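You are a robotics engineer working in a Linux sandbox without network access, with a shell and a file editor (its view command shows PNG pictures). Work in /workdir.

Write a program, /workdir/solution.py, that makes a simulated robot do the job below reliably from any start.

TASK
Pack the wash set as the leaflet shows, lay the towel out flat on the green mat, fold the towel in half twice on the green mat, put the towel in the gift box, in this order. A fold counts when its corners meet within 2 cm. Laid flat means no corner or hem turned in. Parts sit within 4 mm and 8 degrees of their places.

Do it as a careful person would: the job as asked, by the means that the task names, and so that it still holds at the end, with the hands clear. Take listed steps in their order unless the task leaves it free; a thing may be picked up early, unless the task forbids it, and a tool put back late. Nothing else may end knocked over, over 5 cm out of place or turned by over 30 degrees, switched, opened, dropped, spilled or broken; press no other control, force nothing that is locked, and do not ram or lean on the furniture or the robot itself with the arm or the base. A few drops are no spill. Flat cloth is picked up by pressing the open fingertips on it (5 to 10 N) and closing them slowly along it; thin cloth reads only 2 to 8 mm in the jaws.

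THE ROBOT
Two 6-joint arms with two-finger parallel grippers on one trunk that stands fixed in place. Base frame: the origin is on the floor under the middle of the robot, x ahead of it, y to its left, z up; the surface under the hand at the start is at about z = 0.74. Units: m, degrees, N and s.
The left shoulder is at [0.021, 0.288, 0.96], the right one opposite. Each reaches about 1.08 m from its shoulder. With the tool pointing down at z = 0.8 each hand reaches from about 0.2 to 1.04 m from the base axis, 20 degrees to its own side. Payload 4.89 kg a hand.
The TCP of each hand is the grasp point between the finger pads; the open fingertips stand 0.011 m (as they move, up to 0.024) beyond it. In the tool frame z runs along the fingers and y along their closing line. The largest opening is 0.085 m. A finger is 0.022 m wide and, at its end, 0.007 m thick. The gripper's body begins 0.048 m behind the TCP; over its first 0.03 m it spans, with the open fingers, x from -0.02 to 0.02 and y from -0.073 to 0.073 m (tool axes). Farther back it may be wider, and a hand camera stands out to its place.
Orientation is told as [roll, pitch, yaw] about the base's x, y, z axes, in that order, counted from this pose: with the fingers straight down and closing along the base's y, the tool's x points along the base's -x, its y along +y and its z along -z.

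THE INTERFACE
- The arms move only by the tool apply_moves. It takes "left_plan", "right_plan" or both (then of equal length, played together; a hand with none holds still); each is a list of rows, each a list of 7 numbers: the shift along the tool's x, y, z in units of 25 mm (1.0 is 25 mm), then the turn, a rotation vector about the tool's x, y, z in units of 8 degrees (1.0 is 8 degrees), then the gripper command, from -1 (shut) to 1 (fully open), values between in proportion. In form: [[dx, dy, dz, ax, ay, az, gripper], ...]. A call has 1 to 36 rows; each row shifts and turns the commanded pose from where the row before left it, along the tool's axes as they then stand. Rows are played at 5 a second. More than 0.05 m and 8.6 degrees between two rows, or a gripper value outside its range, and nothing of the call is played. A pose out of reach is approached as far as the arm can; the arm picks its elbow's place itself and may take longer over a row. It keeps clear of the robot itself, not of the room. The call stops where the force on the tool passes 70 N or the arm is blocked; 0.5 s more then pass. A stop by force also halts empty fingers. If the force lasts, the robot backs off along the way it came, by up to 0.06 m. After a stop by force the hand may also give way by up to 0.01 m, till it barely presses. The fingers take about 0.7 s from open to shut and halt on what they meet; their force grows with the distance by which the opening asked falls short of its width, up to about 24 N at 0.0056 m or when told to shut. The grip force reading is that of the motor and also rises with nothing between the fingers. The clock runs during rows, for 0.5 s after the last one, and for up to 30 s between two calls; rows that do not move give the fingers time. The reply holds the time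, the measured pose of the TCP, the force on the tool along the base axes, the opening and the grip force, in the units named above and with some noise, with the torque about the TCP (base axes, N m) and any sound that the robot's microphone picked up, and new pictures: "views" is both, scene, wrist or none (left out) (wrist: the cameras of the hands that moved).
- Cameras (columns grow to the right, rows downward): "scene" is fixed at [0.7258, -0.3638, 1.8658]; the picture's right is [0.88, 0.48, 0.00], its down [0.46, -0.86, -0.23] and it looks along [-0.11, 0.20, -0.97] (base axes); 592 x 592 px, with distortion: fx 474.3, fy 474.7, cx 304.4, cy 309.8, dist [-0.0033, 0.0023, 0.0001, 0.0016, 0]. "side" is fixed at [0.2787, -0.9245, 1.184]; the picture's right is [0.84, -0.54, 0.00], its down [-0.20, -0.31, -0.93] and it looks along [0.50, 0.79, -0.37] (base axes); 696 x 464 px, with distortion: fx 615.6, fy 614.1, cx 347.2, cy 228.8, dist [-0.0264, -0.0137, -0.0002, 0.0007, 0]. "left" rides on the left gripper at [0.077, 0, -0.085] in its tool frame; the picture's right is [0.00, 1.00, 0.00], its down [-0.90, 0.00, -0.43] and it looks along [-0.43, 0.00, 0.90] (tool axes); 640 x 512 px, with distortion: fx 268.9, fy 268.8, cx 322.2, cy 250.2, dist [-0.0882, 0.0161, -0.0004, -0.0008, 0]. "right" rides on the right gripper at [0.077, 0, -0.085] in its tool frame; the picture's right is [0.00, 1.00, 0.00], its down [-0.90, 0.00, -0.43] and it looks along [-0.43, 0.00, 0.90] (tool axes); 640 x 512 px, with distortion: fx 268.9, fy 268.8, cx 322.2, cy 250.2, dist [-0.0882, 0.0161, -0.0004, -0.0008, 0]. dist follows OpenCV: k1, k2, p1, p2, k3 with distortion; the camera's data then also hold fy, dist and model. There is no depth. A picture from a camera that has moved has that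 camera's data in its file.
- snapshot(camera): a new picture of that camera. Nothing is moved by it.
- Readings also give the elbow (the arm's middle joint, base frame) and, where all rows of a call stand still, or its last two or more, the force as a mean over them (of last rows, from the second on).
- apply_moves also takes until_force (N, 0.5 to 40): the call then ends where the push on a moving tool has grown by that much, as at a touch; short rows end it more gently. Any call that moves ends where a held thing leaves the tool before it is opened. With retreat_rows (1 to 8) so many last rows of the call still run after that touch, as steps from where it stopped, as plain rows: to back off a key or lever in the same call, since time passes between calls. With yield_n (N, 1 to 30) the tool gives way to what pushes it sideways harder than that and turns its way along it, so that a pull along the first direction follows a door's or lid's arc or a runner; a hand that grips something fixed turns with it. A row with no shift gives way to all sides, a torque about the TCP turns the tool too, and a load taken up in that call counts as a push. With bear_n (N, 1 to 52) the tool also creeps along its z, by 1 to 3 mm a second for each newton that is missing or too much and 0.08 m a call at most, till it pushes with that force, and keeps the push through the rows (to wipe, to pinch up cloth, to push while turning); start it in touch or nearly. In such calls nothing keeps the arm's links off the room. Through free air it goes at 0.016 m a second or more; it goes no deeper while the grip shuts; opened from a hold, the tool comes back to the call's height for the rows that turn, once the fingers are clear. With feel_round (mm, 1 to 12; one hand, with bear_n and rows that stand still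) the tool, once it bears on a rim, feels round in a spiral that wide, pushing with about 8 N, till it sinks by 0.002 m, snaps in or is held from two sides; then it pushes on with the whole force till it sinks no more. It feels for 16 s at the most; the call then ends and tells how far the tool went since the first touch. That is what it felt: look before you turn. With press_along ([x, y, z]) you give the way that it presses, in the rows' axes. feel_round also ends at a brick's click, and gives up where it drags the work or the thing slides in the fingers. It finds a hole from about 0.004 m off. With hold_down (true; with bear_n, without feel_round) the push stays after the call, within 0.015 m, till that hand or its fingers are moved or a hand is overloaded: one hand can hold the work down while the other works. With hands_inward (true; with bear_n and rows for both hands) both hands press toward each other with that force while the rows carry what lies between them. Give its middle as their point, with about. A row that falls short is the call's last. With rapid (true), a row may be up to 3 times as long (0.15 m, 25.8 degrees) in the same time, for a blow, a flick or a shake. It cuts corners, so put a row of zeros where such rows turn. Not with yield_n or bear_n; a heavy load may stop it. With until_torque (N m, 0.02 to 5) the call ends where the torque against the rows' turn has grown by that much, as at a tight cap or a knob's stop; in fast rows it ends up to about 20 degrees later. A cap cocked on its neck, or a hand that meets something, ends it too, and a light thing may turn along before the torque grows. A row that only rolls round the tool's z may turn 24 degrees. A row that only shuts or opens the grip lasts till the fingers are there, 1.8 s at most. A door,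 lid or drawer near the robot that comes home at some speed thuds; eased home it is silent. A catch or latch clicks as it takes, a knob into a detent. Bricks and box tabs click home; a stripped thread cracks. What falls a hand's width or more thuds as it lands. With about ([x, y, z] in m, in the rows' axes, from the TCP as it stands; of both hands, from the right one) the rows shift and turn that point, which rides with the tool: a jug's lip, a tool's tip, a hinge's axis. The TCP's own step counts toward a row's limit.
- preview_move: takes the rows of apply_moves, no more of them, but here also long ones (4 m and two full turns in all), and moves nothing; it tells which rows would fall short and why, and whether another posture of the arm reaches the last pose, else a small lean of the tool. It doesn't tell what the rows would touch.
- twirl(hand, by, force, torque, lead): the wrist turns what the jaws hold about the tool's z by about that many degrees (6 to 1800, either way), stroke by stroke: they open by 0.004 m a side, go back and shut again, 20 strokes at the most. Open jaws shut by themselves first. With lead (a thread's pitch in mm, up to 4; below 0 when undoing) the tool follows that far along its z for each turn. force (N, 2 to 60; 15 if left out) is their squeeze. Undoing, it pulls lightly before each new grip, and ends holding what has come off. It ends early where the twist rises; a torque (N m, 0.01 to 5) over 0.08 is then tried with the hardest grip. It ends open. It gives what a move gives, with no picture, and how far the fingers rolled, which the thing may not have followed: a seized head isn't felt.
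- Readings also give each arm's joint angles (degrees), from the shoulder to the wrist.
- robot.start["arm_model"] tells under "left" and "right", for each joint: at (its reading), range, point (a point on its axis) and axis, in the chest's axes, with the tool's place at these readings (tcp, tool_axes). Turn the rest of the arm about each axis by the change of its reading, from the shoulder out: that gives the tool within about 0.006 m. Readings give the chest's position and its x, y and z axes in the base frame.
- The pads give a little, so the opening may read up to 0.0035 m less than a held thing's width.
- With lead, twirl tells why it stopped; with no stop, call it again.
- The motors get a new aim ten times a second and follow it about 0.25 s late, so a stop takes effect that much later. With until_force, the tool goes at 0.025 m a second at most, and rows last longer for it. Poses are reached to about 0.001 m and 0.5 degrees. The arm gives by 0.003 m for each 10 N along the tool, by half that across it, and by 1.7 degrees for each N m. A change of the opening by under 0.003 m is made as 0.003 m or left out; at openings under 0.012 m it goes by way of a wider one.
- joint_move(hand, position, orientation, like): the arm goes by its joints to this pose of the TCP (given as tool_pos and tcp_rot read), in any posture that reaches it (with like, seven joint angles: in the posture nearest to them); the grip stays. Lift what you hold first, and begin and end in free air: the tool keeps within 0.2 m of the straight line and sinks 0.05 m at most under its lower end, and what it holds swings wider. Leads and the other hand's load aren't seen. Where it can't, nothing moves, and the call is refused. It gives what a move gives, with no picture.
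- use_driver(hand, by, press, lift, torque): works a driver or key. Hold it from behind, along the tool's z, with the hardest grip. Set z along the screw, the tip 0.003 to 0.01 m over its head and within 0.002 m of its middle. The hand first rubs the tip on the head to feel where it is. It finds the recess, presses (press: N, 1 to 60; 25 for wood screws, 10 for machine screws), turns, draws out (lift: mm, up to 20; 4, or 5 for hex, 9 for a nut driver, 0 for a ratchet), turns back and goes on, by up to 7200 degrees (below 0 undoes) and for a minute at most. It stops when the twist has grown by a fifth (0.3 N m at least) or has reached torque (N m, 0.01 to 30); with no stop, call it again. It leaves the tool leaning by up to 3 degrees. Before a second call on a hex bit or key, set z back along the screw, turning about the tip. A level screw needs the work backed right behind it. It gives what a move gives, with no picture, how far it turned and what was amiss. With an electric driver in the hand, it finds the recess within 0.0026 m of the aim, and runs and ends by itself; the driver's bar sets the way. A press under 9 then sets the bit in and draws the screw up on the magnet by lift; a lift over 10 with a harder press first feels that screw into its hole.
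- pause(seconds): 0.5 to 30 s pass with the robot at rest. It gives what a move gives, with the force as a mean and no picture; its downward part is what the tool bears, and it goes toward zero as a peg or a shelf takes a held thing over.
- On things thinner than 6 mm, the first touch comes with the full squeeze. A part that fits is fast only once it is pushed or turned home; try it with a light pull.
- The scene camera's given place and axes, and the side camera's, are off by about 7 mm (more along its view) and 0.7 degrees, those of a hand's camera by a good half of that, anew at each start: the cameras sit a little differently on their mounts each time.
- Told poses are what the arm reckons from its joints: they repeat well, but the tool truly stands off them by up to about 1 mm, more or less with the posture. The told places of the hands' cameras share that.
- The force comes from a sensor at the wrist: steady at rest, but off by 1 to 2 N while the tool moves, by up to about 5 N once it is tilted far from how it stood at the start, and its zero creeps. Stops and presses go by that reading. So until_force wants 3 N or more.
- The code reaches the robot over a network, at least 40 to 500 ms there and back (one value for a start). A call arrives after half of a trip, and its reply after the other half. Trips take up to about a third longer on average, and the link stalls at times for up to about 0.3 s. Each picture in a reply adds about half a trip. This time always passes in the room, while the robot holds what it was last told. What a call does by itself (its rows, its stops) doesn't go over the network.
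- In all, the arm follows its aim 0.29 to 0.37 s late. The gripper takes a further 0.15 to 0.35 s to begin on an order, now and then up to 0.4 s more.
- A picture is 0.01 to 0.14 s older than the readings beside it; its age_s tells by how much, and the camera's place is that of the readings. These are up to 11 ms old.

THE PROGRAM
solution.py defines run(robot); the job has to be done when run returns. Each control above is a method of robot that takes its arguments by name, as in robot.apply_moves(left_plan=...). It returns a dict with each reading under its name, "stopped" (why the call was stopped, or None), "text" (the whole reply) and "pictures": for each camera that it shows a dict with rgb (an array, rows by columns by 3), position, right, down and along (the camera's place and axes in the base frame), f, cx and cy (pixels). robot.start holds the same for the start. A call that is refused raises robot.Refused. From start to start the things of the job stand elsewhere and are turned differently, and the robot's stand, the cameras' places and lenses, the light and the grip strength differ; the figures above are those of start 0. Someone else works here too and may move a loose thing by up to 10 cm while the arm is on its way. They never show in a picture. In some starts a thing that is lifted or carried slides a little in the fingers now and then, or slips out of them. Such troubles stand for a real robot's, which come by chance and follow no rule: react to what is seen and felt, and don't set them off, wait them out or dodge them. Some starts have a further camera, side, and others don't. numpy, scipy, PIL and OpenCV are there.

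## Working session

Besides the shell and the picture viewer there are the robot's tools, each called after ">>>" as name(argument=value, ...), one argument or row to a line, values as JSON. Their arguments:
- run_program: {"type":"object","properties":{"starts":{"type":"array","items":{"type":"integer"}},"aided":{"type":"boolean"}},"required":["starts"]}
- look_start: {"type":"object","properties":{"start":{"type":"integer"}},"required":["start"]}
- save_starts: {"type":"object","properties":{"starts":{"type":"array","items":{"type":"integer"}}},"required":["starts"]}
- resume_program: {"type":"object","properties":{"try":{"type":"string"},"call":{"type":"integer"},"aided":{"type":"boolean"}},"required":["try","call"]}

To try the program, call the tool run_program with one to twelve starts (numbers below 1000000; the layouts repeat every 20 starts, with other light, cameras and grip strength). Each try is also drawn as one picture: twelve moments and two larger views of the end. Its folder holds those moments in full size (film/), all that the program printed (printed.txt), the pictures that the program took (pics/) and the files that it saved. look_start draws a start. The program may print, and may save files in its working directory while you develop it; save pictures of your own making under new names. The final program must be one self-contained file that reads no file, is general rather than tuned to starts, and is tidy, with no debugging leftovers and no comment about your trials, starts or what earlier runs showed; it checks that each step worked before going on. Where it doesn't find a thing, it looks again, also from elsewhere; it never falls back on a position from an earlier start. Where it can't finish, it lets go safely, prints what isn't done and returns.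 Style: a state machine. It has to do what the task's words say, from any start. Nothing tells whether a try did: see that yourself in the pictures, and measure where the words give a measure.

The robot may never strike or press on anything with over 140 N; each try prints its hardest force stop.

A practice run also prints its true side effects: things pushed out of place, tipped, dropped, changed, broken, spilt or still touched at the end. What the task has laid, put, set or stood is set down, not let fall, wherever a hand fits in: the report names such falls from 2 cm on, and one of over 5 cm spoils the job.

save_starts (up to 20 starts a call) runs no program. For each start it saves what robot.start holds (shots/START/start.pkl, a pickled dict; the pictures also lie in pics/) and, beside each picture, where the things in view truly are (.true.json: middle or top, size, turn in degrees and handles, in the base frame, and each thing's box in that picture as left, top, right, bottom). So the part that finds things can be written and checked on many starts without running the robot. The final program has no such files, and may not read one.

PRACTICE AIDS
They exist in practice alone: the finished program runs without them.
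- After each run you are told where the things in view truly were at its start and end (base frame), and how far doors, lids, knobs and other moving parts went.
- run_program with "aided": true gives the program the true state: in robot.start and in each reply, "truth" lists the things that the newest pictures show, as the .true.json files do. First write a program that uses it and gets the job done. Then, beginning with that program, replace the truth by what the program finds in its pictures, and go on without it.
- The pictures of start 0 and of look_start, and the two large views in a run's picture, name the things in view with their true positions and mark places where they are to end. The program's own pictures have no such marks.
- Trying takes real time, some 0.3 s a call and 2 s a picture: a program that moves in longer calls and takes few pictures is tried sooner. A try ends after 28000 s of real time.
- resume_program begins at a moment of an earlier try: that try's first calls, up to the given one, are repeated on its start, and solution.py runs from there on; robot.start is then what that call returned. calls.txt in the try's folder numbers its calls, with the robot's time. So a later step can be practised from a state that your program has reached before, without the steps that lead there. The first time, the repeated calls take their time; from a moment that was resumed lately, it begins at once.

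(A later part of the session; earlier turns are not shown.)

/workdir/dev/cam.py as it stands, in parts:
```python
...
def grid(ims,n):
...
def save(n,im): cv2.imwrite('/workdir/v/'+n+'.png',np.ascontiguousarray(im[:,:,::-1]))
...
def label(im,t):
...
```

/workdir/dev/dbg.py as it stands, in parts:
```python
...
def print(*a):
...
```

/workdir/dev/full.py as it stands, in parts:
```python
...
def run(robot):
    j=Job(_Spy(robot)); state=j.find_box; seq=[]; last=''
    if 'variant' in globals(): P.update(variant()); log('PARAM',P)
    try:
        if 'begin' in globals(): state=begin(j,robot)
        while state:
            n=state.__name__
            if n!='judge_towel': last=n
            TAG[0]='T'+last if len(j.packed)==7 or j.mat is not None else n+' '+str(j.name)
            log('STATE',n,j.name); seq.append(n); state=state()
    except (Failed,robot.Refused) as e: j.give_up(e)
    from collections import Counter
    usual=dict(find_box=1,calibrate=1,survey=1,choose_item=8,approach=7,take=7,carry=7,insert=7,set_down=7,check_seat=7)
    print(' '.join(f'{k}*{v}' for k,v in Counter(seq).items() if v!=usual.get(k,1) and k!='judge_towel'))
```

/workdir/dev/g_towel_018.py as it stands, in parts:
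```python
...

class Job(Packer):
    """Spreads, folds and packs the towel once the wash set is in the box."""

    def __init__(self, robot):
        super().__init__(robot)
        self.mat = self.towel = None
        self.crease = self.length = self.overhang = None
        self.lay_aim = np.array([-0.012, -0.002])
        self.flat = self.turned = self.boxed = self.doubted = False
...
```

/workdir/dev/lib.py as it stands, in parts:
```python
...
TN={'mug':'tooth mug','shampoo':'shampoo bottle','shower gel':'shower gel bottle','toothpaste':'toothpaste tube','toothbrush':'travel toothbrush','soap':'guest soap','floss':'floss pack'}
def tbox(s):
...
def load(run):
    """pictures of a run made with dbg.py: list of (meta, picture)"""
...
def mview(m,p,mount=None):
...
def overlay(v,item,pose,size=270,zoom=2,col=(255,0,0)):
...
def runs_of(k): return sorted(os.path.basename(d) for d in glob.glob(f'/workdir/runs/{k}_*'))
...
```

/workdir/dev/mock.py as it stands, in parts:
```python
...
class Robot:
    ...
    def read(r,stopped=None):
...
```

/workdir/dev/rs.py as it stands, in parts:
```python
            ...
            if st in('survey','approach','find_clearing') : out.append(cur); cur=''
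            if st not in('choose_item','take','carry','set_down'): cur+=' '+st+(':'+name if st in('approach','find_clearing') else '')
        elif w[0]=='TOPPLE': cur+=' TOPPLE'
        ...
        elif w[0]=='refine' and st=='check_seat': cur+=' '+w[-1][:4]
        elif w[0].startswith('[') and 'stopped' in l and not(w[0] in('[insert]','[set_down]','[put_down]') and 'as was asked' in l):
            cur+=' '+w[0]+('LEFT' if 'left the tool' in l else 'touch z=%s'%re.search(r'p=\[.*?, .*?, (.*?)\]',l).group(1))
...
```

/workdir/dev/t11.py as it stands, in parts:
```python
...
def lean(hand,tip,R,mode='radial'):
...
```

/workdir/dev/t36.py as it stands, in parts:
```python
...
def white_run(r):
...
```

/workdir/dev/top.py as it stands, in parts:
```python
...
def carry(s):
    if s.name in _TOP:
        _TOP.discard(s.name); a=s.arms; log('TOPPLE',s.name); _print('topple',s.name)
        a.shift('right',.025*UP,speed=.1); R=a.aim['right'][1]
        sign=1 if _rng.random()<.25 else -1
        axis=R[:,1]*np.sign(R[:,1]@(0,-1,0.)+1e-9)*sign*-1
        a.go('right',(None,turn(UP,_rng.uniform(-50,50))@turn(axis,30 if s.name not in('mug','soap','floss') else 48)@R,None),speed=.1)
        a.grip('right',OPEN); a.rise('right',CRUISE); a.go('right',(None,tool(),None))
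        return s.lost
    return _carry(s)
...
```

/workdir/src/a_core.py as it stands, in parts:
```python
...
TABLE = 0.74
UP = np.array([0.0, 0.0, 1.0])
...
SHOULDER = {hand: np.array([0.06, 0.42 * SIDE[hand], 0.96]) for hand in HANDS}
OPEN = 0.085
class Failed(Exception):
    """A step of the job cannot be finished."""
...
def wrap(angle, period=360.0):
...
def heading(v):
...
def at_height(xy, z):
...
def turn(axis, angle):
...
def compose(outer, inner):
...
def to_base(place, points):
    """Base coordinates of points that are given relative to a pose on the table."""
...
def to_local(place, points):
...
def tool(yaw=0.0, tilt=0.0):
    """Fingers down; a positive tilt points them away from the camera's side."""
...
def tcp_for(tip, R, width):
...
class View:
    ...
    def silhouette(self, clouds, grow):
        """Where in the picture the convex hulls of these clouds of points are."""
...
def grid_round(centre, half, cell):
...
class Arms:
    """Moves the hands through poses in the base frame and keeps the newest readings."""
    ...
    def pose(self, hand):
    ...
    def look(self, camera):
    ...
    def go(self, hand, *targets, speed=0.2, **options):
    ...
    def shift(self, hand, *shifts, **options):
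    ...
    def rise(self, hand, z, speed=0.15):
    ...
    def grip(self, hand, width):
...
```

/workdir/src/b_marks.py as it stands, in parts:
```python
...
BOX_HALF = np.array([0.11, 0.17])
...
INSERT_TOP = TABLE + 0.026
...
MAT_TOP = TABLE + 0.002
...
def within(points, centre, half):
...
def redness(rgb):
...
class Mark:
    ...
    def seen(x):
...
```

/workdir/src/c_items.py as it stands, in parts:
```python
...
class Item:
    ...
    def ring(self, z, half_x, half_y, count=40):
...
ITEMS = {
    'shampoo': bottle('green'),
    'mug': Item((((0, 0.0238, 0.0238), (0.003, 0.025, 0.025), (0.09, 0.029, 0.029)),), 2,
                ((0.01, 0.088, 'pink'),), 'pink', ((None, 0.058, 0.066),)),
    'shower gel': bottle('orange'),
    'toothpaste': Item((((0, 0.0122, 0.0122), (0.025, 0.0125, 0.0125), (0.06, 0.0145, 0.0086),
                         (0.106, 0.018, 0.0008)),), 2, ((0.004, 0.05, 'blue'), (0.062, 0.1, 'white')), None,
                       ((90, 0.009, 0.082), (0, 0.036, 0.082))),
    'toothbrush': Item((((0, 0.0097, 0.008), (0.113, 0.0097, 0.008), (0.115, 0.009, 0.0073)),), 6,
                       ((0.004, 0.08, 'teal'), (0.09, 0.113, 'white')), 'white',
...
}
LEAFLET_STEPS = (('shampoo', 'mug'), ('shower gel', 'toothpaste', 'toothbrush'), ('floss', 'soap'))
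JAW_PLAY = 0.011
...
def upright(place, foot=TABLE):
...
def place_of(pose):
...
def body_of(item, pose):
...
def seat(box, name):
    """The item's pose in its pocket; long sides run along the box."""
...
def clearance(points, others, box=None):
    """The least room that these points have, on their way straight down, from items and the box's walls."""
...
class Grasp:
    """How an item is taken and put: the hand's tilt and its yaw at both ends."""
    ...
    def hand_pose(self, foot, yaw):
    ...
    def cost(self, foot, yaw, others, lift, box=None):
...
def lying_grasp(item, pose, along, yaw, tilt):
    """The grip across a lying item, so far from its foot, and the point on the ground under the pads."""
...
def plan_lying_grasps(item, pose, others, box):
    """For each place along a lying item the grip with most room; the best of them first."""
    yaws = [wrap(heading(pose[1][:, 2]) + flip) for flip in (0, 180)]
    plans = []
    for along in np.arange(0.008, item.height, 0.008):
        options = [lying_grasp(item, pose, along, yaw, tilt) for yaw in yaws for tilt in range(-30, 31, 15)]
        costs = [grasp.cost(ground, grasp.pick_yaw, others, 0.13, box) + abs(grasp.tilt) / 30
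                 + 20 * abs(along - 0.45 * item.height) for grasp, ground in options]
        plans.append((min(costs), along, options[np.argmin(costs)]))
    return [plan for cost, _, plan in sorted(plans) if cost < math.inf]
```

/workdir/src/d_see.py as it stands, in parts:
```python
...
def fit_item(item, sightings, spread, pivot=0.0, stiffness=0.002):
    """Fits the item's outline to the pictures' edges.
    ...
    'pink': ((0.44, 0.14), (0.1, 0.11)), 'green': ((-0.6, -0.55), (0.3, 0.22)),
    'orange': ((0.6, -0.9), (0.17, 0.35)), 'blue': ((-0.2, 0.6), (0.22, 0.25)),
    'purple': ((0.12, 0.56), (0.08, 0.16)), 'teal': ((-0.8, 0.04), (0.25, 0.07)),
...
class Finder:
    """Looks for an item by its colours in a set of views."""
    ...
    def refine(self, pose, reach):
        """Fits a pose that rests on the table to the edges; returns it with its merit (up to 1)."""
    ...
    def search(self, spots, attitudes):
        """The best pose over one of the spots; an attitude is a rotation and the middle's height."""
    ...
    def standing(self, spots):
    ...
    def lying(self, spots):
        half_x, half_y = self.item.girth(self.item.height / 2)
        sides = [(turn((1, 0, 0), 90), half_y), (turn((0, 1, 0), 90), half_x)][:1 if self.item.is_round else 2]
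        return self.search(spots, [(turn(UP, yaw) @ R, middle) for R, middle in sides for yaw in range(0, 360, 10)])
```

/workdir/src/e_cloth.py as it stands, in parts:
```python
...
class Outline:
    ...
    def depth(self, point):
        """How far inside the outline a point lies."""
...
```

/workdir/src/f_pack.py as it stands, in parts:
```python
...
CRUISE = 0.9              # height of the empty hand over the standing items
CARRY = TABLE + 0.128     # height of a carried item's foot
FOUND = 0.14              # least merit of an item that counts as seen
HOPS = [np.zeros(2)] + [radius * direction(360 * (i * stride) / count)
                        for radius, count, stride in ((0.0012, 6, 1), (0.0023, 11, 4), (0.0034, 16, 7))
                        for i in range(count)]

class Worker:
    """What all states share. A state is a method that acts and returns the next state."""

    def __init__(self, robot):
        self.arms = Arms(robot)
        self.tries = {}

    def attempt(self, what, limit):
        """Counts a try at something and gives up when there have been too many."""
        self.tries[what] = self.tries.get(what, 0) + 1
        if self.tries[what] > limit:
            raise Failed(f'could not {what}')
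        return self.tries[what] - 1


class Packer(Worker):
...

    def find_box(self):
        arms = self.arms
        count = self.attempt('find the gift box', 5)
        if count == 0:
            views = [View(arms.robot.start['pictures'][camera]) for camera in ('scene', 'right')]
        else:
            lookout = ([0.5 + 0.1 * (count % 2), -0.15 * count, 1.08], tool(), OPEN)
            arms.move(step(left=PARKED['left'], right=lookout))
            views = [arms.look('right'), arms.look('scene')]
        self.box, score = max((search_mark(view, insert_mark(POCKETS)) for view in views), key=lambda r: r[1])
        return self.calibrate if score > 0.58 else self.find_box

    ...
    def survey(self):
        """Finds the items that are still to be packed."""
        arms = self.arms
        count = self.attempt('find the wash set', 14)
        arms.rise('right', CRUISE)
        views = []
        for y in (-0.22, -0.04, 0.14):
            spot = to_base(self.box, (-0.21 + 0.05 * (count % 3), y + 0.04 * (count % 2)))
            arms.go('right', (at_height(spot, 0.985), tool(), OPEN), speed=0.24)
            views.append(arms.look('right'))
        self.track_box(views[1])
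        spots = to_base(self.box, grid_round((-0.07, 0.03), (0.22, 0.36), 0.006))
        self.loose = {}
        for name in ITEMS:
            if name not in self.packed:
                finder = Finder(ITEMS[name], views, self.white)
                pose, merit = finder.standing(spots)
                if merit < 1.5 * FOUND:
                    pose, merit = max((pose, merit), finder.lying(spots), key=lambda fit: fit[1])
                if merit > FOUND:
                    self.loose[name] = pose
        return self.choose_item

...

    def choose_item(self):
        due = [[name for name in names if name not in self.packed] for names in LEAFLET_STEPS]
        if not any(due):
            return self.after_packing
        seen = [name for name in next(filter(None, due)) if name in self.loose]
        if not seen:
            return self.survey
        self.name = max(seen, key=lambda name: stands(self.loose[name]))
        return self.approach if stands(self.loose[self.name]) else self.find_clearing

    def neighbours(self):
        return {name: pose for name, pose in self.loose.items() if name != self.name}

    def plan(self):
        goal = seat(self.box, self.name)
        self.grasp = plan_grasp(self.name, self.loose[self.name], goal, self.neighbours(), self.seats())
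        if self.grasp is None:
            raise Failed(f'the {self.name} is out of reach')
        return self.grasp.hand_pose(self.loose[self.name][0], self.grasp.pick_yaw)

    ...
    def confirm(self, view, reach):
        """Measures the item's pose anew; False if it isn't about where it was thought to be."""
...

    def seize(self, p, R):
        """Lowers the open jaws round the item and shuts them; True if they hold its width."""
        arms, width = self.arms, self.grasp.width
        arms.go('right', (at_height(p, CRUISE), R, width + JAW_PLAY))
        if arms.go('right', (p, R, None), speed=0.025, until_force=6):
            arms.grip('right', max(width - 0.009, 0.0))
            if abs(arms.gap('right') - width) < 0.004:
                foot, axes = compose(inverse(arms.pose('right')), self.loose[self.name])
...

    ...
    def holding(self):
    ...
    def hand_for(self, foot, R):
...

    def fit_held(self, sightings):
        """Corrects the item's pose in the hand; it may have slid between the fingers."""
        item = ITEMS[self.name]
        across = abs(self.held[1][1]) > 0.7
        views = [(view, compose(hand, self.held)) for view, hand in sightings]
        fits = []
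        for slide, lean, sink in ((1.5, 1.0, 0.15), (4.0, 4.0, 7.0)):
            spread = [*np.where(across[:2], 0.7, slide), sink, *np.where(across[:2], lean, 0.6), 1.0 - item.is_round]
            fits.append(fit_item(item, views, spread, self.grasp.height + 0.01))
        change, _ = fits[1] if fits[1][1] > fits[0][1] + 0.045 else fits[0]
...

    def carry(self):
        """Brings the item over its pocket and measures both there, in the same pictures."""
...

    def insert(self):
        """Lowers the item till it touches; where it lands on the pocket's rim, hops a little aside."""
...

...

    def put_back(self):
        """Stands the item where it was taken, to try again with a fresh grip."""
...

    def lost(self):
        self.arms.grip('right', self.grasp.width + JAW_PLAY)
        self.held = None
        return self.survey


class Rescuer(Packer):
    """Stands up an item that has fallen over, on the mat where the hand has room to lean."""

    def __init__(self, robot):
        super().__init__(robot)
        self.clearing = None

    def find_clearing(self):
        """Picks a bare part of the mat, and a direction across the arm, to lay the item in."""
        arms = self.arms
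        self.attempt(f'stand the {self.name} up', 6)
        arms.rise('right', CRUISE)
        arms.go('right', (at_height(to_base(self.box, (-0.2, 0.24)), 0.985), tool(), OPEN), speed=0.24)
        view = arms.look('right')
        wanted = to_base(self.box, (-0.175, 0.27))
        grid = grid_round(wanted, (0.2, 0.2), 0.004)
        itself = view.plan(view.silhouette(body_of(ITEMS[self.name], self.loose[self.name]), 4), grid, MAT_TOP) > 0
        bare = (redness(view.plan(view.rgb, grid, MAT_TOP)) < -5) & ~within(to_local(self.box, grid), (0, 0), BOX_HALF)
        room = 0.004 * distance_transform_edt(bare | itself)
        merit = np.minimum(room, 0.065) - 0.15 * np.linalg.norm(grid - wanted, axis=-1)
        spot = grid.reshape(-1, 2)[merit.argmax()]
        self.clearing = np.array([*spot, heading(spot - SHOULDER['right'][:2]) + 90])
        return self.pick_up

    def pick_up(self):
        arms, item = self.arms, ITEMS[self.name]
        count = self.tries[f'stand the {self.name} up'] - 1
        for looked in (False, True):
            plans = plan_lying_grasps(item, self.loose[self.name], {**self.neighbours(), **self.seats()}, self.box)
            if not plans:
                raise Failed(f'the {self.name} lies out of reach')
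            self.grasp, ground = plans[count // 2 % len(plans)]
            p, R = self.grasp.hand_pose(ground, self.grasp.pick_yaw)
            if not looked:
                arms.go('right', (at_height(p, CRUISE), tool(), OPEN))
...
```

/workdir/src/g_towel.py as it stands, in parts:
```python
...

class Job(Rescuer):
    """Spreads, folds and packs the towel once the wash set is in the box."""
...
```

```bash
cd /workdir; for c in green pink orange blue teal purple yellow; do echo $c $(for f in runs/015*/log.txt runs/020*/log.txt; do awk -v c=$c '$1=="STATE"{s=$2} $1=="refine"&&s=="check_seat"&&$2==c{printf "%.2f\n",$NF}' $f; done | sort -n | tr '\n' ' '); done; grep -H "left the tool" runs/*/log.txt | sed -E 's/^runs.([^/]*).log.txt: *(\[[a-z_]*\]) t=([0-9.]*).* p=(\[[^]]*\]).*stopped in (row [0-9]*).*/\1 \2 \3 \4 \5/' | cut -c1-120
```

```text
green 0.31 0.32 0.32 0.33 0.33 0.33 0.33 0.34 0.35 0.35 0.35 0.35 0.36 0.36 0.36 0.36 0.36 0.37 0.37 0.38
pink 0.25 0.28 0.28 0.28 0.30 0.30 0.30 0.31 0.32 0.33 0.33 0.33 0.33 0.34 0.35 0.35 0.35 0.37 0.37 0.38
orange 0.25 0.26 0.27 0.27 0.28 0.28 0.29 0.29 0.30 0.30 0.30 0.30 0.30 0.31 0.32 0.32 0.32 0.32
blue 0.07 0.15 0.24 0.25 0.26 0.26 0.26 0.27 0.28 0.29 0.30 0.30 0.30 0.30 0.31 0.31 0.31 0.35
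teal 0.19 0.20 0.21 0.21 0.21 0.22 0.22 0.22 0.23 0.24 0.24 0.24 0.25 0.26 0.27 0.29 0.30 0.30 0.33
purple 0.28 0.29 0.30 0.30 0.31 0.31 0.31 0.32 0.32 0.32 0.32 0.32 0.34 0.34 0.35 0.38
yellow 0.00 0.00 0.27 0.28 0.29 0.29 0.29 0.29 0.29 0.30 0.30 0.30 0.30 0.30 0.31 0.31
005_start0 [far] 68.0 [0.854, -0.0327, 0.8461] row 3
005_start10 [drag] 15.1 [0.7062, 0.1781, 0.809] row 3
005_start3 [far] 31.5 [0.5472, 0.3236, 0.8403] row 3
006_start0 [lift] 78.8 [0.6059, 0.0009, 0.8133] row 2
007_start2 [fold] 106.0 [0.9217, 0.0417, 0.8173] row 4
009_start58 [carry] 55.5 [0.5581, -0.1696, 0.8844] row 4
011_start2 [drag] 31.4 [0.7605, 0.2844, 0.785] row 3
012_start14 [drag] 30.7 [0.8833, 0.0093, 0.7877] row 8
012_start3 [drag] 34.9 [0.5801, 0.2985, 0.7856] row 3
012_start3 [pinch] 195.0 [0.5042, 0.3422, 0.7669] row 7
013_start0 [pinch] 184.9 [0.7058, 0.2193, 0.7666] row 6
013_start0 [pinch] 218.9 [0.6966, 0.0238, 0.7724] row 9
013_start0 [pinch] 260.7 [0.7104, 0.0288, 0.7725] row 9
013_start1 [drag] 31.3 [0.6928, 0.0003, 0.7816] row 13
013_start2 [drag] 32.4 [0.7607, 0.2841, 0.7857] row 3
014_start14 [drag] 31.4 [0.8069, 0.1294, 0.7848] row 3
014_start14 [pinch] 159.6 [0.7628, -0.0742, 0.7775] row 19
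014_start15 [drag] 33.2 [0.9172, 0.0801, 0.7866] row 9
014_start15 [pinch] 210.2 [0.9446, -0.2703, 0.7697] row 8
014_start22 [drag] 33.6 [0.7779, 0.268, 0.7857] row 4
014_start3 [drag] 31.0 [0.6373, 0.2649, 0.7867] row 6
014_start8 [drag] 30.8 [0.8585, 0.2127, 0.7857] row 4
015_start1 [drag] 293.8 [0.697, 0.0061, 0.7809] row 13
015_start12 [pinch] 471.5 [0.6085, -0.0515, 0.7746] row 20
015_start14 [drag] 336.8 [0.8067, 0.1291, 0.786] row 3
015_start14 [pinch] 465.3 [0.753, -0.0985, 0.765] row 8
015_start15 [drag] 314.7 [0.8207, -0.072, 0.7701] row 16
015_start2 [carry] 70.0 [0.6671, -0.0652, 0.9365] row 6
015_start2 [carry] 187.4 [0.6589, -0.2284, 0.9217] row 6
015_start22 [drag] 294.9 [0.7615, 0.2831, 0.7855] row 3
015_start58 [carry] 64.0 [0.5592, -0.17, 0.9007] row 5
015_start6 [carry] 135.3 [0.673, -0.2746, 0.9014] row 5
015_start8 [drag] 341.8 [0.9171, 0.0958, 0.7872] row 8
015_start9 [drag] 290.0 [0.7215, -0.0749, 0.772] row 16
016_start16 [drag] 30.8 [0.6318, -0.0129, 0.7787] row 14
016_start3 [drag] 32.4 [0.7204, 0.217, 0.7844] row 9
016_start4 [drag] 29.7 [0.806, 0.1778, 0.7856] row 7
016_start5 [drag] 51.3 [0.7673, 0.2566, 0.7854] row 3
016_start5 [drag] 73.4 [0.7675, 0.2469, 0.7853] row 4
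017_start3 [drag] 47.3 [0.6827, 0.2388, 0.7854] row 7
018_start10 [fetch] 248.5 [0.7262, -0.3088, 0.8652] row 4
018_start12 [gather] 450.8 [0.5977, 0.0573, 0.767] row 6
018_start12 [gather] 453.7 [0.5977, 0.0571, 0.7673] row 5
018_start12 [let_go] 513.3 [0.7323, -0.1428, 0.8238] row 8
018_start16 [drag] 45.6 [0.6933, 0.213, 0.7855] row 3
018_start2 [drag] 54.1 [0.7611, 0.2836, 0.7858] row 3
018_start5 [drag] 48.7 [0.7734, -0.0225, 0.7722] row 16
018_start8 [drag] 48.0 [0.911, 0.1077, 0.7872] row 8
020_start10 [carry] 215.6 [0.5498, -0.1091, 0.8965] row 5
020_start11 [lay_aside] 158.6 [0.7746, -0.5687, 0.8659] row 5
```

```bash
cd /workdir; python3 - <<'EOF'
import re
def sub(f,a,b):
    s=open(f).read(); assert s.count(a)==1,(f,a,s.count(a)); open(f,'w').write(s.replace(a,b))
sub('src/c_items.py',"""None,
                       ((90, 0.009, 0.082), (0, 0.036, 0.082))),""","""None,
                       ((90, 0.009, 0.082),)),""")
sub('src/c_items.py',"('shower gel', 'toothpaste', 'toothbrush')","('shower gel', 'toothbrush', 'toothpaste')")
sub('src/c_items.py','''    """For each place along a lying item the grip with most room; the best of them first."""''','''    """Cost, grip and ground point of the best grip at each place along a lying item; the cheapest first."""''')
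sub('src/c_items.py','''        plans.append((min(costs), along, options[np.argmin(costs)]))
    return [plan for cost, _, plan in sorted(plans) if cost < math.inf]''','''        plans.append((min(costs), *options[np.argmin(costs)]))
    return sorted((plan for plan in plans if plan[0] < math.inf), key=lambda plan: plan[0])''')
sub('src/d_see.py',"""        return self.search(spots, [(turn(UP, yaw) @ R, middle) for R, middle in sides for yaw in range(0, 360, 10)])
""","""        fits = [self.search(spots, [(turn(UP, yaw) @ R, middle) for yaw in range(0, 360, 10)]) for R, middle in sides]
        for (foot, axes), _ in fits[:]:
            end_for_end = (foot + axes[:, 2] * self.item.height, turn(UP, 180) @ axes)
            fits.append(self.refine(self.refine(end_for_end, 5.0)[0], 2.0))
        return max(fits, key=lambda fit: fit[1])
""")
sub('src/d_see.py',"'blue': ((-0.2, 0.6), (0.22, 0.25))","'blue': ((-0.3, 0.58), (0.3, 0.25))")
EOF
cd dev; cat > t41.py <<'EOF'
from lib import *
from t36 import white_run
from multiprocessing import Pool
def surveys(r):
    L=load(r); S=[(i,m,p) for i,(m,p) in enumerate(L) if m['tag'].startswith('survey')]
    return [S[i:i+3] for i in range(0,len(S),3)]
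def job(a):
    r,k,n=a; S=surveys(r)[k]; V=[mview(m,p) for _,m,p in S]; box=tbox(int(r.split('start')[1])); t=S[2][1]['truth'][TN[n]]
    spots=to_base(box,grid_round((-0.07,0.03),(0.22,0.36),0.006)); f=Finder(ITEMS[n],V,white_run(r))
    t0=time.time(); a=f.standing(spots); b=f.lying(spots); h=ITEMS[n].height/2
    e=[1000*np.linalg.norm((q[0][0]+q[0][1][:,2]*h-t['centre'])[:2]) for q in(a,b)]
    return r,k,n,t['tilt'],a[1],b[1],e,time.time()-t0,[overlay(V[np.argmin([np.linalg.norm(v.position[1]-t['centre'][1]) for v in V])],f.item,b[0],160,2)]
if __name__=='__main__':
  J=[]; seen=set()
  for r in runs_of('020'):
    for k,S in enumerate(surveys(r)):
        for n in ITEMS:
            t=S[2][1]['truth'].get(TN[n])
            if t and t['tilt']>45 and (r,n,tuple(np.round(t['centre'],2))) not in seen: seen.add((r,n,tuple(np.round(t['centre'],2)))); J.append((r,k,n))
  print(len(J)); ims=[]
  for o in Pool(2).map(job,J):
    print(*o[:4],'stand %.2f lie %.2f'%o[4:6],np.round(o[6]),round(o[7])); ims+=[label(i,o[0][9:]+' %.2f'%o[5]) for i in o[8]]
  save('a',grid(ims,8))
EOF
time python3 t41.py
```

```text
31
020_start10 1 shampoo 90 stand 0.07 lie 0.32 [45.  1.] 17
020_start10 3 shower gel 90 stand 0.08 lie 0.30 [31.  2.] 19
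020_start10 4 shower gel 90 stand 0.07 lie 0.32 [27.  2.] 18
020_start10 4 toothpaste 96 stand 0.17 lie 0.39 [43.  1.] 31
020_start10 4 toothbrush 90 stand 0.14 lie 0.18 [290.  93.] 35
020_start10 4 floss 90 stand 0.20 lie 0.47 [10.  2.] 20
020_start11 1 mug 87 stand 0.10 lie 0.45 [20.  0.] 14
020_start11 2 mug 87 stand 0.13 lie 0.46 [21.  1.] 14
020_start11 3 toothpaste 96 stand 0.10 lie 0.45 [43.  0.] 30
020_start11 5 floss 90 stand 0.11 lie 0.43 [27.  0.] 22
020_start13 1 shampoo 90 stand 0.07 lie 0.40 [10.  1.] 18
020_start13 2 toothbrush 90 stand 0.14 lie 0.26 [249.   2.] 48
020_start13 4 soap 90 stand 0.19 lie 0.39 [10.  1.] 22
020_start13 5 soap 180 stand 0.13 lie 0.15 [12. 11.] 21
020_start14 1 shampoo 90 stand 0.09 lie 0.42 [30.  0.] 18
020_start14 2 toothbrush 90 stand 0.12 lie 0.25 [218.  27.] 40
020_start14 3 toothbrush 90 stand 0.00 lie 0.36 [324.   2.] 43
020_start14 4 floss 90 stand 0.22 lie 0.24 [19.  9.] 23
020_start3 1 shampoo 90 stand 0.07 lie 0.43 [39.  2.] 20
020_start3 2 toothpaste 96 stand 0.21 lie 0.39 [40.  0.] 30
020_start4 1 mug 87 stand 0.13 lie 0.47 [20.  1.] 17
020_start4 2 shower gel 90 stand 0.07 lie 0.34 [178.   1.] 20
020_start4 3 soap 90 stand 0.23 lie 0.39 [16.  2.] 24
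020_start4 6 soap 180 stand 0.23 lie 0.27 [ 3. 30.] 23
020_start6 1 shower gel 90 stand 0.03 lie 0.01 [137. 136.] 22
020_start6 2 toothpaste 96 stand 0.14 lie 0.40 [42.  2.] 32
020_start9 1 shower gel 90 stand 0.07 lie 0.41 [29.  1.] 18
020_start9 2 shower gel 90 stand 0.07 lie 0.39 [37.  0.] 19
020_start9 2 toothbrush 90 stand 0.14 lie 0.31 [227.   0.] 40
020_start9 3 toothpaste 96 stand 0.14 lie 0.40 [61. 30.] 30
020_start9 4 soap 90 stand 0.20 lie 0.46 [17.  0.] 23
real	6m38.252s
user	12m10.414s
sys	0m39.375s
```

View /workdir/v/a.png

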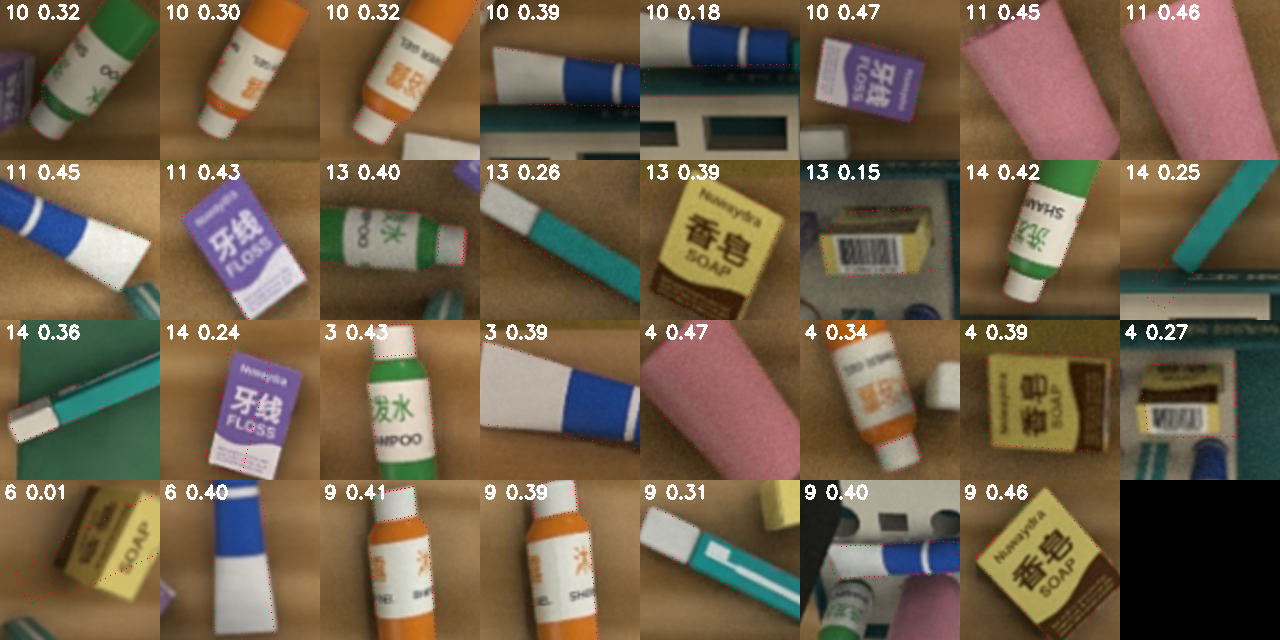

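```bash
cd /workdir; cp src/f_pack.py dev/f_pack_020.py; python3 - <<'EOF'
def sub(f,a,b):
    s=open(f).read(); assert s.count(a)==1,(f,a,s.count(a)); open(f,'w').write(s.replace(a,b))
F='src/f_pack.py'
s=open(F).read()
i=s.index('class Worker:'); j=s.index('    def find_box(self):')
s=s[:i]+'''class Packer:
    """Puts the wash set into its pockets with the right hand.

    A state is a method that acts and returns the next state.
    """

    def __init__(self, robot):
        self.arms = Arms(robot)
        self.tries = {}
        self.box = self.white = self.clearing = None
        self.loose, self.packed = {}, []
        self.name = self.grasp = self.held = None

    def attempt(self, what, limit):
        """Counts a try at something and gives up when there have been too many."""
        self.tries[what] = self.tries.get(what, 0) + 1
        if self.tries[what] > limit:
            raise Failed(f'could not {what}')
        return self.tries[what] - 1

    def seats(self):
        return {name: seat(self.box, name) for name in self.packed}

    def neighbours(self):
        return {name: pose for name, pose in self.loose.items() if name != self.name}

'''+s[j:]
i=s.index('    def neighbours(self):',s.index('def choose_item')); j=s.index('    def plan(self):')
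s=s[:i]+s[j:]
i=s.index('    def fit_held(self'); j=s.index('    def carry(self):')
s=s[:i]+'''    def fit_held(self, sightings):
        """Corrects the item's pose in the hand; the jaws leave it least play across themselves."""
        item = ITEMS[self.name]
        across = abs(self.held[1][1, :2]) > 0.7
        spread = [*np.where(across, 0.5, 1.2), 0.8, *np.where(across, 0.5, 0.3), 1.0 - item.is_round]
        views = [(view, compose(hand, self.held)) for view, hand in sightings]
        self.held = compose(self.held, fit_item(item, views, spread, self.grasp.height + 0.01)[0])

'''+s[j:]
i=s.index('    def insert(self'); j=s.index('    def put_back(self):')
s=s[:i]+'''    def depth(self):
        """How far the held item's foot is under the top of the insert."""
        return INSERT_TOP - compose(self.arms.pose('right'), self.held)[0][2]

    def insert(self):
        """Lowers the item till it touches; where it lands on the pocket's rim, hops a little aside."""
        arms = self.arms
        goal, axes = seat(self.box, self.name)
        R = tool(self.grasp.put_yaw, self.grasp.tilt)
        if not ITEMS[self.name].is_round:
            R = turn(UP, wrap(heading(axes[:, 0]) - heading(R @ self.held[1][:, 0]), 180) / 2) @ R
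        arms.go('right', self.hand_for(at_height(goal, INSERT_TOP + 0.018), R), speed=0.06)
        for last, hop in zip([None] + HOPS, HOPS):
            if last is not None:
                arms.shift('right', UP * (0.003 + max(self.depth(), 0)), at_height(hop - last, 0.0), speed=0.02)
            arms.shift('right', UP * (self.depth() - 0.028), speed=0.02, until_force=4)
            if self.holding() and 0.004 < self.depth() < 0.02:
                arms.shift('right', UP * (self.depth() - 0.027), speed=0.015, until_force=12)
            if not self.holding():
                return self.lost
            if self.depth() > 0.01:
                return self.release
        return self.put_back

    def release(self):
        self.arms.grip('right', self.grasp.width + 0.008)
        self.arms.rise('right', CRUISE - 0.012, speed=0.1)
        del self.loose[self.name]
        return self.check_seat

    def check_seat(self):
        arms = self.arms
        for _ in range(3):
            _, merit = Finder(ITEMS[self.name], [arms.look('right')], self.white).refine(seat(self.box, self.name), 0.7)
            arms.go('right', (at_height(arms.aim['right'][0] - (0.04, 0, 0), CRUISE), None, None))
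            if merit > 1.15 * FOUND:
                self.packed.append(self.name)
                return self.choose_item
        return self.survey

'''+s[j:]
i=s.index('    def lost(self):')
s=s[:i]+'''    def lost(self):
        self.arms.grip('right', self.grasp.width + JAW_PLAY)
        return self.survey

    def find_clearing(self):
        """Picks a bare part of the mat, and a direction across the arm, to lay a fallen item in."""
        arms = self.arms
        self.attempt(f'stand the {self.name} up', 6)
        arms.rise('right', CRUISE)
        arms.go('right', (at_height(to_base(self.box, (-0.2, 0.24)), 0.985), tool(), OPEN), speed=0.24)
        view = arms.look('right')
        wanted = to_base(self.box, (-0.175, 0.27))
        grid = grid_round(wanted, (0.2, 0.2), 0.004)
        itself = view.plan(view.silhouette(body_of(ITEMS[self.name], self.loose[self.name]), 4), grid, MAT_TOP) > 0
        bare = (redness(view.plan(view.rgb, grid, MAT_TOP)) < -5) & ~within(to_local(self.box, grid), (0, 0), BOX_HALF)
        room = 0.004 * distance_transform_edt(bare | itself)
        merit = np.minimum(room, 0.065) - 0.15 * np.linalg.norm(grid - wanted, axis=-1)
        spot = grid.reshape(-1, 2)[merit.argmax()]
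        self.clearing = np.array([*spot, heading(spot - SHOULDER['right'][:2]) + 90])
        return self.pick_up

    def pick_up(self):
        """Takes a fallen item from above, if the fingers have room on both sides of it."""
        arms, item = self.arms, ITEMS[self.name]
        middle = compose(self.loose[self.name], (UP * item.height / 2, np.eye(3)))[0]
        arms.go('right', (at_height(middle - (0.02, 0, 0), CRUISE), tool(), OPEN))
        if not self.confirm(arms.look('right'), 5.0):
            return self.survey
        plans = plan_lying_grasps(item, self.loose[self.name], {**self.neighbours(), **self.seats()}, self.box)
        if not plans:
            raise Failed(f'the {self.name} lies out of reach')
        if plans[0][0] > CRAMPED and self.attempt(f'free the {self.name}', 12) % 4 < 3:
            return self.nudge
        _, self.grasp, ground = plans[(self.tries[f'stand the {self.name} up'] - 1) // 2 % len(plans)]
        return self.lay_aside if self.seize(*self.grasp.hand_pose(ground, self.grasp.pick_yaw)) else self.survey

    def nudge(self):
        """Rolls or slides a fallen item, under the fingertips, away from what it lies against."""
        arms, item = self.arms, ITEMS[self.name]
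        foot, axes = self.loose[self.name]
        body = np.vstack(body_of(item, (foot, axes)))
        across = 0.02 * np.cross(UP, axes[:, 2])
        way = max((across, -across), key=lambda way: clearance(body + way / 2, self.neighbours(), self.box))
        R = tool(wrap(heading(way), 180))
        above = tcp_for(at_height(foot + 0.4 * item.height * axes[:, 2], body[:, 2].max() + 0.035), R, 0.0)
        arms.go('right', (at_height(above, CRUISE), R, 0.0), (above, R, 0.0), speed=0.12)
        arms.shift('right', -0.045 * UP, speed=0.02, until_force=3)
        arms.shift('right', way, speed=0.015, bear_n=3)
        arms.rise('right', CRUISE, speed=0.08)
        self.loose[self.name] = (foot + way * (0.5 if item.is_round else 1.0), axes)
        return self.pick_up

    def lay_aside(self):
        """Lays the fallen item on the mat, where the hand has room to lean."""
        arms, item = self.arms, ITEMS[self.name]
        foot, axes = self.loose[self.name]
        yaw = wrap(self.grasp.pick_yaw + self.clearing[2] - heading(axes[:, 2]))
        R, halfway = (tool(angle, self.grasp.tilt) for angle in (yaw, (yaw + self.grasp.pick_yaw) / 2))
        goal = at_height(to_base(self.clearing, (-item.height / 2, 0)), foot[2] + MAT_TOP - TABLE)
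        lifted = arms.shift('right', 0.13 * UP, speed=0.12)
        above = self.hand_for(goal + 0.13 * UP, R)
        if not (lifted and arms.go('right', ((arms.aim['right'][0] + above[0]) / 2, halfway, None), above,
                                   self.hand_for(goal + 0.03 * UP, R), speed=0.12)):
            return self.lost
        self.put_down(0.034)
        self.loose[self.name] = (goal, turn(UP, yaw - self.grasp.pick_yaw) @ axes)
        return self.stand_up

    def put_down(self, depth):
        """Lowers the item till it touches, lets go and draws the hand back along the fingers."""
        arms = self.arms
        arms.shift('right', -depth * UP, speed=0.02, until_force=3)
        arms.grip('right', min(self.grasp.width + 0.02, OPEN))
        arms.shift('right', -0.05 * arms.aim['right'][1][:, 2], speed=0.08)
        arms.rise('right', CRUISE)

    def free_spot(self, tilt):
        """The place before the box, and the yaw, with most room to stand the held item with a leaning hand."""
        others = self.neighbours()
        erect = Grasp(self.grasp.width + 0.01, 0.62 * ITEMS[self.name].height - 0.01, tilt)
        around = ITEMS['mug'].ring(0.0, 0.045, 0.045)
        feet = at_height(to_base(self.box, grid_round((-0.18, 0.0), (0.02, 0.16), 0.02).reshape(-1, 2)), TABLE)
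        return min(itertools.product(feet, range(-60, 121, 30)),
                   key=lambda option: erect.cost(*option, others, 0.13, self.box)
                   - 300 * clearance(option[0] + around, others, self.box))

    def stand_up(self):
        """Takes the item with the hand leaning over its top, leans the hand the other way and sets it down."""
        arms, item = self.arms, ITEMS[self.name]
        laid = self.loose[self.name]
        arms.go('right', (at_height(self.clearing, CRUISE), tool(self.clearing[2] - 90), OPEN))
        if not self.confirm(arms.look('right'), 6.0):
            self.loose[self.name] = laid
        yaw = self.clearing[2] + wrap(heading(self.loose[self.name][1][:, 2]) - self.clearing[2])
        self.grasp, ground = lying_grasp(item, self.loose[self.name], 0.62 * item.height, yaw, -55)
        if not self.seize(*self.grasp.hand_pose(ground, yaw), play=0.025):
            return self.survey
        foot, put_yaw = self.free_spot(35)
        R = tool(put_yaw, 35)
        erect = self.hand_for(at_height(self.clearing, CARRY), tool(yaw, 35))
        if not (arms.shift('right', 0.13 * UP, speed=0.12)
                and arms.go('right', erect, self.hand_for(at_height(foot, CARRY), R), self.hand_for(foot + 0.02 * UP, R),
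                            speed=0.12)):
            return self.lost
        self.loose[self.name] = upright(place_of(compose(arms.pose('right'), self.held)))
        self.put_down(0.03)
        arms.go('right', (None, tool(), None))
        return self.approach
'''
open(F,'w').write(s)
sub(F,"""    def seize(self, p, R):""","""    def seize(self, p, R, play=JAW_PLAY):""")
sub(F,"(at_height(p, CRUISE), R, width + JAW_PLAY))\n        if arms.go","(at_height(p, CRUISE), R, min(width + play, OPEN)))\n        if arms.go")
sub(F,"if merit < 1.5 * FOUND:","if merit < 2 * FOUND:")
sub(F,"HOPS = [","CRAMPED = 5.0             # cost of a grip that leaves the fingers no room\nHOPS = [")
sub('src/g_towel.py','class Job(Rescuer)','class Job(Packer)')
sub('dev/dbg.py','set_down=7','release=7')
sub('dev/rs.py',"'carry','set_down'","'carry','set_down','release'")
EOF
cd dev; cat > t42.py <<'EOF'
from t41 import *
def job2(a):
    r,k,n=a; S=surveys(r)[k]; V=[mview(m,p) for _,m,p in S]; box=tbox(int(r.split('start')[1]))
    spots=to_base(box,grid_round((-0.07,0.03),(0.22,0.36),0.006)); f=Finder(ITEMS[n],V,white_run(r))
    a=f.standing(spots)
    return r,n,round(a[1],2),(round(f.lying(spots)[1],2) if a[1]<.31 else None)
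if __name__=='__main__':
    J=[(r,0,n) for r in runs_of('015')+runs_of('020') for n in ITEMS]
    O=Pool(2).map(job2,J)
    for n in ITEMS: print(n,sorted([o[2:] for o in O if o[1]==n],key=lambda o:o[0])[:9])
EOF
time python3 t42.py
```

```text
Still running in the background as job /tmp/bash_jobs.1000/3437ec0138bc (pid 9183).Traceback (most recent call last):
  File "<stdin>", line 203, in <module>
  File "<stdin>", line 2, in sub
AssertionError: ('dev/dbg.py', 'set_down=7', 0)
```

```bash
cd /workdir; grep -h "left the tool" runs/0{09,15,20}*/log.txt | grep -E "carry|lay_aside" | sed -E 's/.*(F=.*gf=[0-9.]*).*/\1/'; grep -n "usual" dev/dbg.py | head -2; cat /tmp/bash_jobs.1000/3437ec0138bc/stdout
```

```text
F=[-0.2, -0.4, -0.5] gap=0.0229 gf=0.0
F=[0.4, 0.2, -0.3] gap=0.0209 gf=0.0
F=[0.5, 0.4, -0.1] gap=0.0223 gf=0.0
F=[-0.2, 0.3, -0.6] gap=0.0229 gf=0.1
F=[-0.1, 0.0, 0.3] gap=0.0237 gf=0.1
F=[0.1, 0.2, -1.1] gap=0.0237 gf=0.0
F=[0.3, -0.5, 0.2] gap=0.0456 gf=0.1
shampoo [(np.float64(0.21), np.float64(0.09)), (np.float64(0.23), np.float64(0.09)), (np.float64(0.24), np.float64(0.07)), (np.float64(0.29), np.float64(0.09)), (np.float64(0.32), None), (np.float64(0.33), None), (np.float64(0.33), None), (np.float64(0.34), None), (np.float64(0.36), None)]
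mug [(np.float64(0.3), np.float64(0.16)), (np.float64(0.31), np.float64(0.12)), (np.float64(0.31), np.float64(0.17)), (np.float64(0.32), None), (np.float64(0.32), None), (np.float64(0.32), None), (np.float64(0.33), None), (np.float64(0.33), None), (np.float64(0.33), None)]
shower gel [(np.float64(0.3), np.float64(0.07)), (np.float64(0.3), np.float64(0.07)), (np.float64(0.31), np.float64(0.07)), (np.float64(0.32), None), (np.float64(0.32), None), (np.float64(0.32), None), (np.float64(0.32), None), (np.float64(0.33), None), (np.float64(0.34), None)]
toothpaste [(np.float64(0.27), np.float64(0.13)), (np.float64(0.29), np.float64(0.13)), (np.float64(0.3), np.float64(0.13)), (np.float64(0.33), None), (np.float64(0.35), None), (np.float64(0.36), None), (np.float64(0.37), None), (np.float64(0.39), None), (np.float64(0.4), None)]
toothbrush [(np.float64(0.26), np.float64(0.18)), (np.float64(0.27), np.float64(0.26)), (np.float64(0.27), np.float64(0.22)), (np.float64(0.29), np.float64(0.24)), (np.float64(0.3), np.float64(0.2)), (np.float64(0.3), np.float64(0.21)), (np.float64(0.31), np.float64(0.18)), (np.float64(0.31), None), (np.float64(0.32), None)]
floss [(np.float64(0.35), None), (np.float64(0.35), None), (np.float64(0.35), None), (np.float64(0.36), None), (np.float64(0.37), None), (np.float64(0.37), None), (np.float64(0.37), None), (np.float64(0.38), None), (np.float64(0.39), None)]
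soap [(np.float64(0.31), None), (np.float64(0.32), None), (np.float64(0.32), None), (np.float64(0.35), None), (np.float64(0.35), None), (np.float64(0.35), None), (np.float64(0.36), None), (np.float64(0.36), None), (np.float64(0.37), None)]
```

```bash
cd /workdir; python3 - <<'EOF'
def sub(f,a,b):
    s=open(f).read(); assert s.count(a)==1,(f,a,s.count(a)); open(f,'w').write(s.replace(a,b))
F='src/f_pack.py'
sub(F,"""                if merit < 2 * FOUND:
                    pose, merit = max((pose, merit), finder.lying(spots), key=lambda fit: fit[1])
""","""                if merit < 2 * FOUND:
                    fallen = finder.lying(spots)
                    pose, merit = fallen if fallen[1] > 1.4 * merit else (pose, merit)
""")
s=open(F).read()
i=s.index('    def put_down(self'); j=s.index('    def free_spot(self')
s=s[:i]+s[j:]
i=s.index('    def put_back(self'); j=s.index('    def find_clearing(self')
s=s[:i]+'''    def put_back(self):
        """Stands the item where it was taken, to try again with a fresh grip."""
        arms = self.arms
        foot = self.loose[self.name][0]
        R = tool(self.grasp.pick_yaw, self.grasp.tilt)
        here = compose(arms.aim['right'], self.held)[0]
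        arms.go('right', self.hand_for(at_height(here, CARRY), arms.aim['right'][1]),
                self.hand_for(at_height(foot, CARRY), R), self.hand_for(foot + 0.03 * UP, R), speed=0.12)
        return self.lost

    def put_down(self):
        """Lowers the item till it touches, lets go and draws the hand back along the fingers."""
        arms = self.arms
        lowest = np.vstack(body_of(ITEMS[self.name], compose(arms.pose('right'), self.held)))[:, 2].min()
        arms.shift('right', (TABLE - 0.012 - lowest) * UP, speed=0.02, until_force=3)
        arms.grip('right', min(self.grasp.width + 0.014, OPEN))
        arms.shift('right', -0.05 * arms.aim['right'][1][:, 2], speed=0.08)
        arms.rise('right', CRUISE)

    def lost(self):
        """Frees the hand after a move that has failed, to look at everything anew."""
        if self.holding():
            self.put_down()
        else:
            self.arms.grip('right', self.grasp.width + JAW_PLAY)
        return self.survey

'''+s[j:]
s=s.replace('self.put_down(0.034)','self.put_down()').replace('self.put_down(0.03)','self.put_down()')
open(F,'w').write(s)
EOF
grep -n "usual" dev/dbg.py; tail -5 dev/dbg.py; cat dev/full.py dev/n3.py; cat dev/mk.py; cat dev/mock.py | head -30
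```

```text
        r=f(*a,**k); log('   ',name,_fmt(r)); return r
    if isinstance(owner,dict): owner[name]=g
    else: setattr(owner,name,g)
TAG=['']
TN={'mug':'tooth mug','shampoo':'shampoo bottle','shower gel':'shower gel bottle','toothpaste':'toothpaste tube','toothbrush':'travel toothbrush','soap':'guest soap','floss':'floss pack'}
for _n in ('fit_mark','search_mark','plan_grasp'): spy(globals(),_n)
spy(Finder,'standing'); spy(Outline,'agrees'); spy(Outline,'folds'); spy(Packer,'track_box')
_rf=Finder.refine
def _rf2(s,pose,reach):
    r=_rf(s,pose,reach)
    if TAG[0].split()[0] in('approach','check_seat'): log('    refine',s.item.bands[0][2],(r[0][0]-pose[0])*1000,r[1])
    return r
Finder.refine=_rf2
_fi=fit_item
def fit_item(*a,**k):
    r=_fi(*a,**k)
    if TAG[0].startswith('carry'): log('    held',np.round(r[0][0]*1000,1),np.round(rotation_vector(r[0][1]),1),r[1])
    return r
_ft=find_towel
def find_towel(*a):
    o=_ft(*a)
    if o: log('    outline',round(o.area/0.09,3),o.sides(),o.corners())
    return o
_pn=Job.pinch
def _pn2(s,holds,*a):
    r=_pn(s,holds,*a); log('    PINCH',r,[s.arms.gap(h) for h in holds]); return r
Job.pinch=_pn2
def run(robot):
    j=Job(_Spy(robot)); state=j.find_box; seq=[]; last=''
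    if 'variant' in globals(): P.update(variant()); log('PARAM',P)
    try:
        if 'begin' in globals(): state=begin(j,robot)
        while state:
            n=state.__name__
            if n!='judge_towel': last=n
            TAG[0]='T'+last if len(j.packed)==7 or j.mat is not None else n+' '+str(j.name)
            log('STATE',n,j.name); seq.append(n); state=state()
    except (Failed,robot.Refused) as e: j.give_up(e)
    from collections import Counter
    usual=dict(find_box=1,calibrate=1,survey=1,choose_item=8,approach=7,take=7,carry=7,insert=7,set_down=7,check_seat=7)
    print(' '.join(f'{k}*{v}' for k,v in Counter(seq).items() if v!=usual.get(k,1) and k!='judge_towel'))
NTOP=3
import sys,glob
fs=sorted(glob.glob('/workdir/src/[%s]_*.py'%sys.argv[1]))+['/workdir/dev/'+f for f in sys.argv[2:]]
open('/workdir/solution.py','w').write(''.join(open(f).read() for f in fs))
"""kinematic stand-in for smoke tests of the towel states"""
import sys,os,runpy,numpy as np,cv2,pickle,random
sys.path.insert(0,'/workdir/dev')
os.makedirs('/tmp/mock',exist_ok=True); os.chdir('/tmp/mock')
S=runpy.run_path('/workdir/solution.py'); G=S['run'].__globals__
from scipy.spatial.transform import Rotation
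from tr import truth
s=int(sys.argv[1]); FAIL=float(sys.argv[2]) if len(sys.argv)>2 else 0; random.seed(int(sys.argv[3]) if len(sys.argv)>3 else 0)
m=np.array(truth(s)['green mat_top']['top'][:2])
SH=dict(heap=[(-.05,.16),(0.0,.22),(.07,.24),(.08,.33),(-.04,.39),(-.08,.38)],kite=[(-.04,-.16),(.04,-.05),(.07,.2),(.04,.25),(-.17,.1)],
 flat=[(-.16,-.15),(.14,-.15),(.14,.15),(-.16,.15)],half=[(-.015,-.15),(.14,-.15),(.14,.15),(-.015,.15)],quarter=[(-.015,-.15),(.14,-.15),(.14,.01),(-.015,.01)],box=[(-.02,-.39),(.135,-.39),(.135,-.235),(-.02,-.235)])
class Robot:
    Refused=Exception
    def __init__(r):
        r.start=pickle.load(open(f'/workdir/shots/{s}/start.pkl','rb')); r.start['truth']=[dict(name='green mat',top=[*m,.742])]
        r.P={h:(np.array(r.start[h+'_tool_pos']),G['orientation'](r.start[h+'_tcp_rot'])) for h in G['HANDS']}; r.gap=dict(left=.085,right=.085); r.k=0; r.t=0
    def read(r,stopped=None):
        d=dict(t=r.t,stopped=stopped,text='')
        for h,(p,R) in r.P.items():
            d.update({h+'_tool_pos':np.round(p,4).tolist(),h+'_tcp_rot':np.round(Rotation.from_matrix(R@np.diag([-1,1,-1])).as_euler('xyz',degrees=True),2).tolist(),h+'_force':[0,0,0],h+'_finger_gap':r.gap[h],h+'_grip_force':0})
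        return d
    def apply_moves(r,**k):
        stop=None
        for h in r.P:
            plan=k.get(h+'_plan')
            if plan is None: continue
            assert 1<=len(plan)<=36
            p,R=r.P[h]
            for row in np.array(plan):
                assert np.linalg.norm(row[:3])<=2 and np.linalg.norm(row[3:6])*8<=8.6 and abs(row[6])<=1,row
```

```bash
cd /workdir; sed -i 's/return self.arms.gap(.right.) > self.grasp.width - 0.0055/return abs(self.arms.gap('"'right'"') - self.grasp.width) < 0.0055/' src/f_pack.py; grep -n -A1 "def holding" src/f_pack.py; sed -i 's/set_down=7/release=7/' dev/full.py; sed -i "s/'carry','set_down')/'carry','release')/; s/'\[set_down\]','\[put_down\]'/'[nudge]','[put_down]'/" dev/rs.py; sed -i 's/return s.lost/return s.survey/; s/<.25 else/<.4 else/' dev/top.py; python3 dev/mk.py a-g dbg.py full.py n3.py top.py; python3 -c "import ast;ast.parse(open('solution.py').read())"
```

```text
172:    def holding(self):
173-        return abs(self.arms.gap('right') - self.grasp.width) < 0.0055
```

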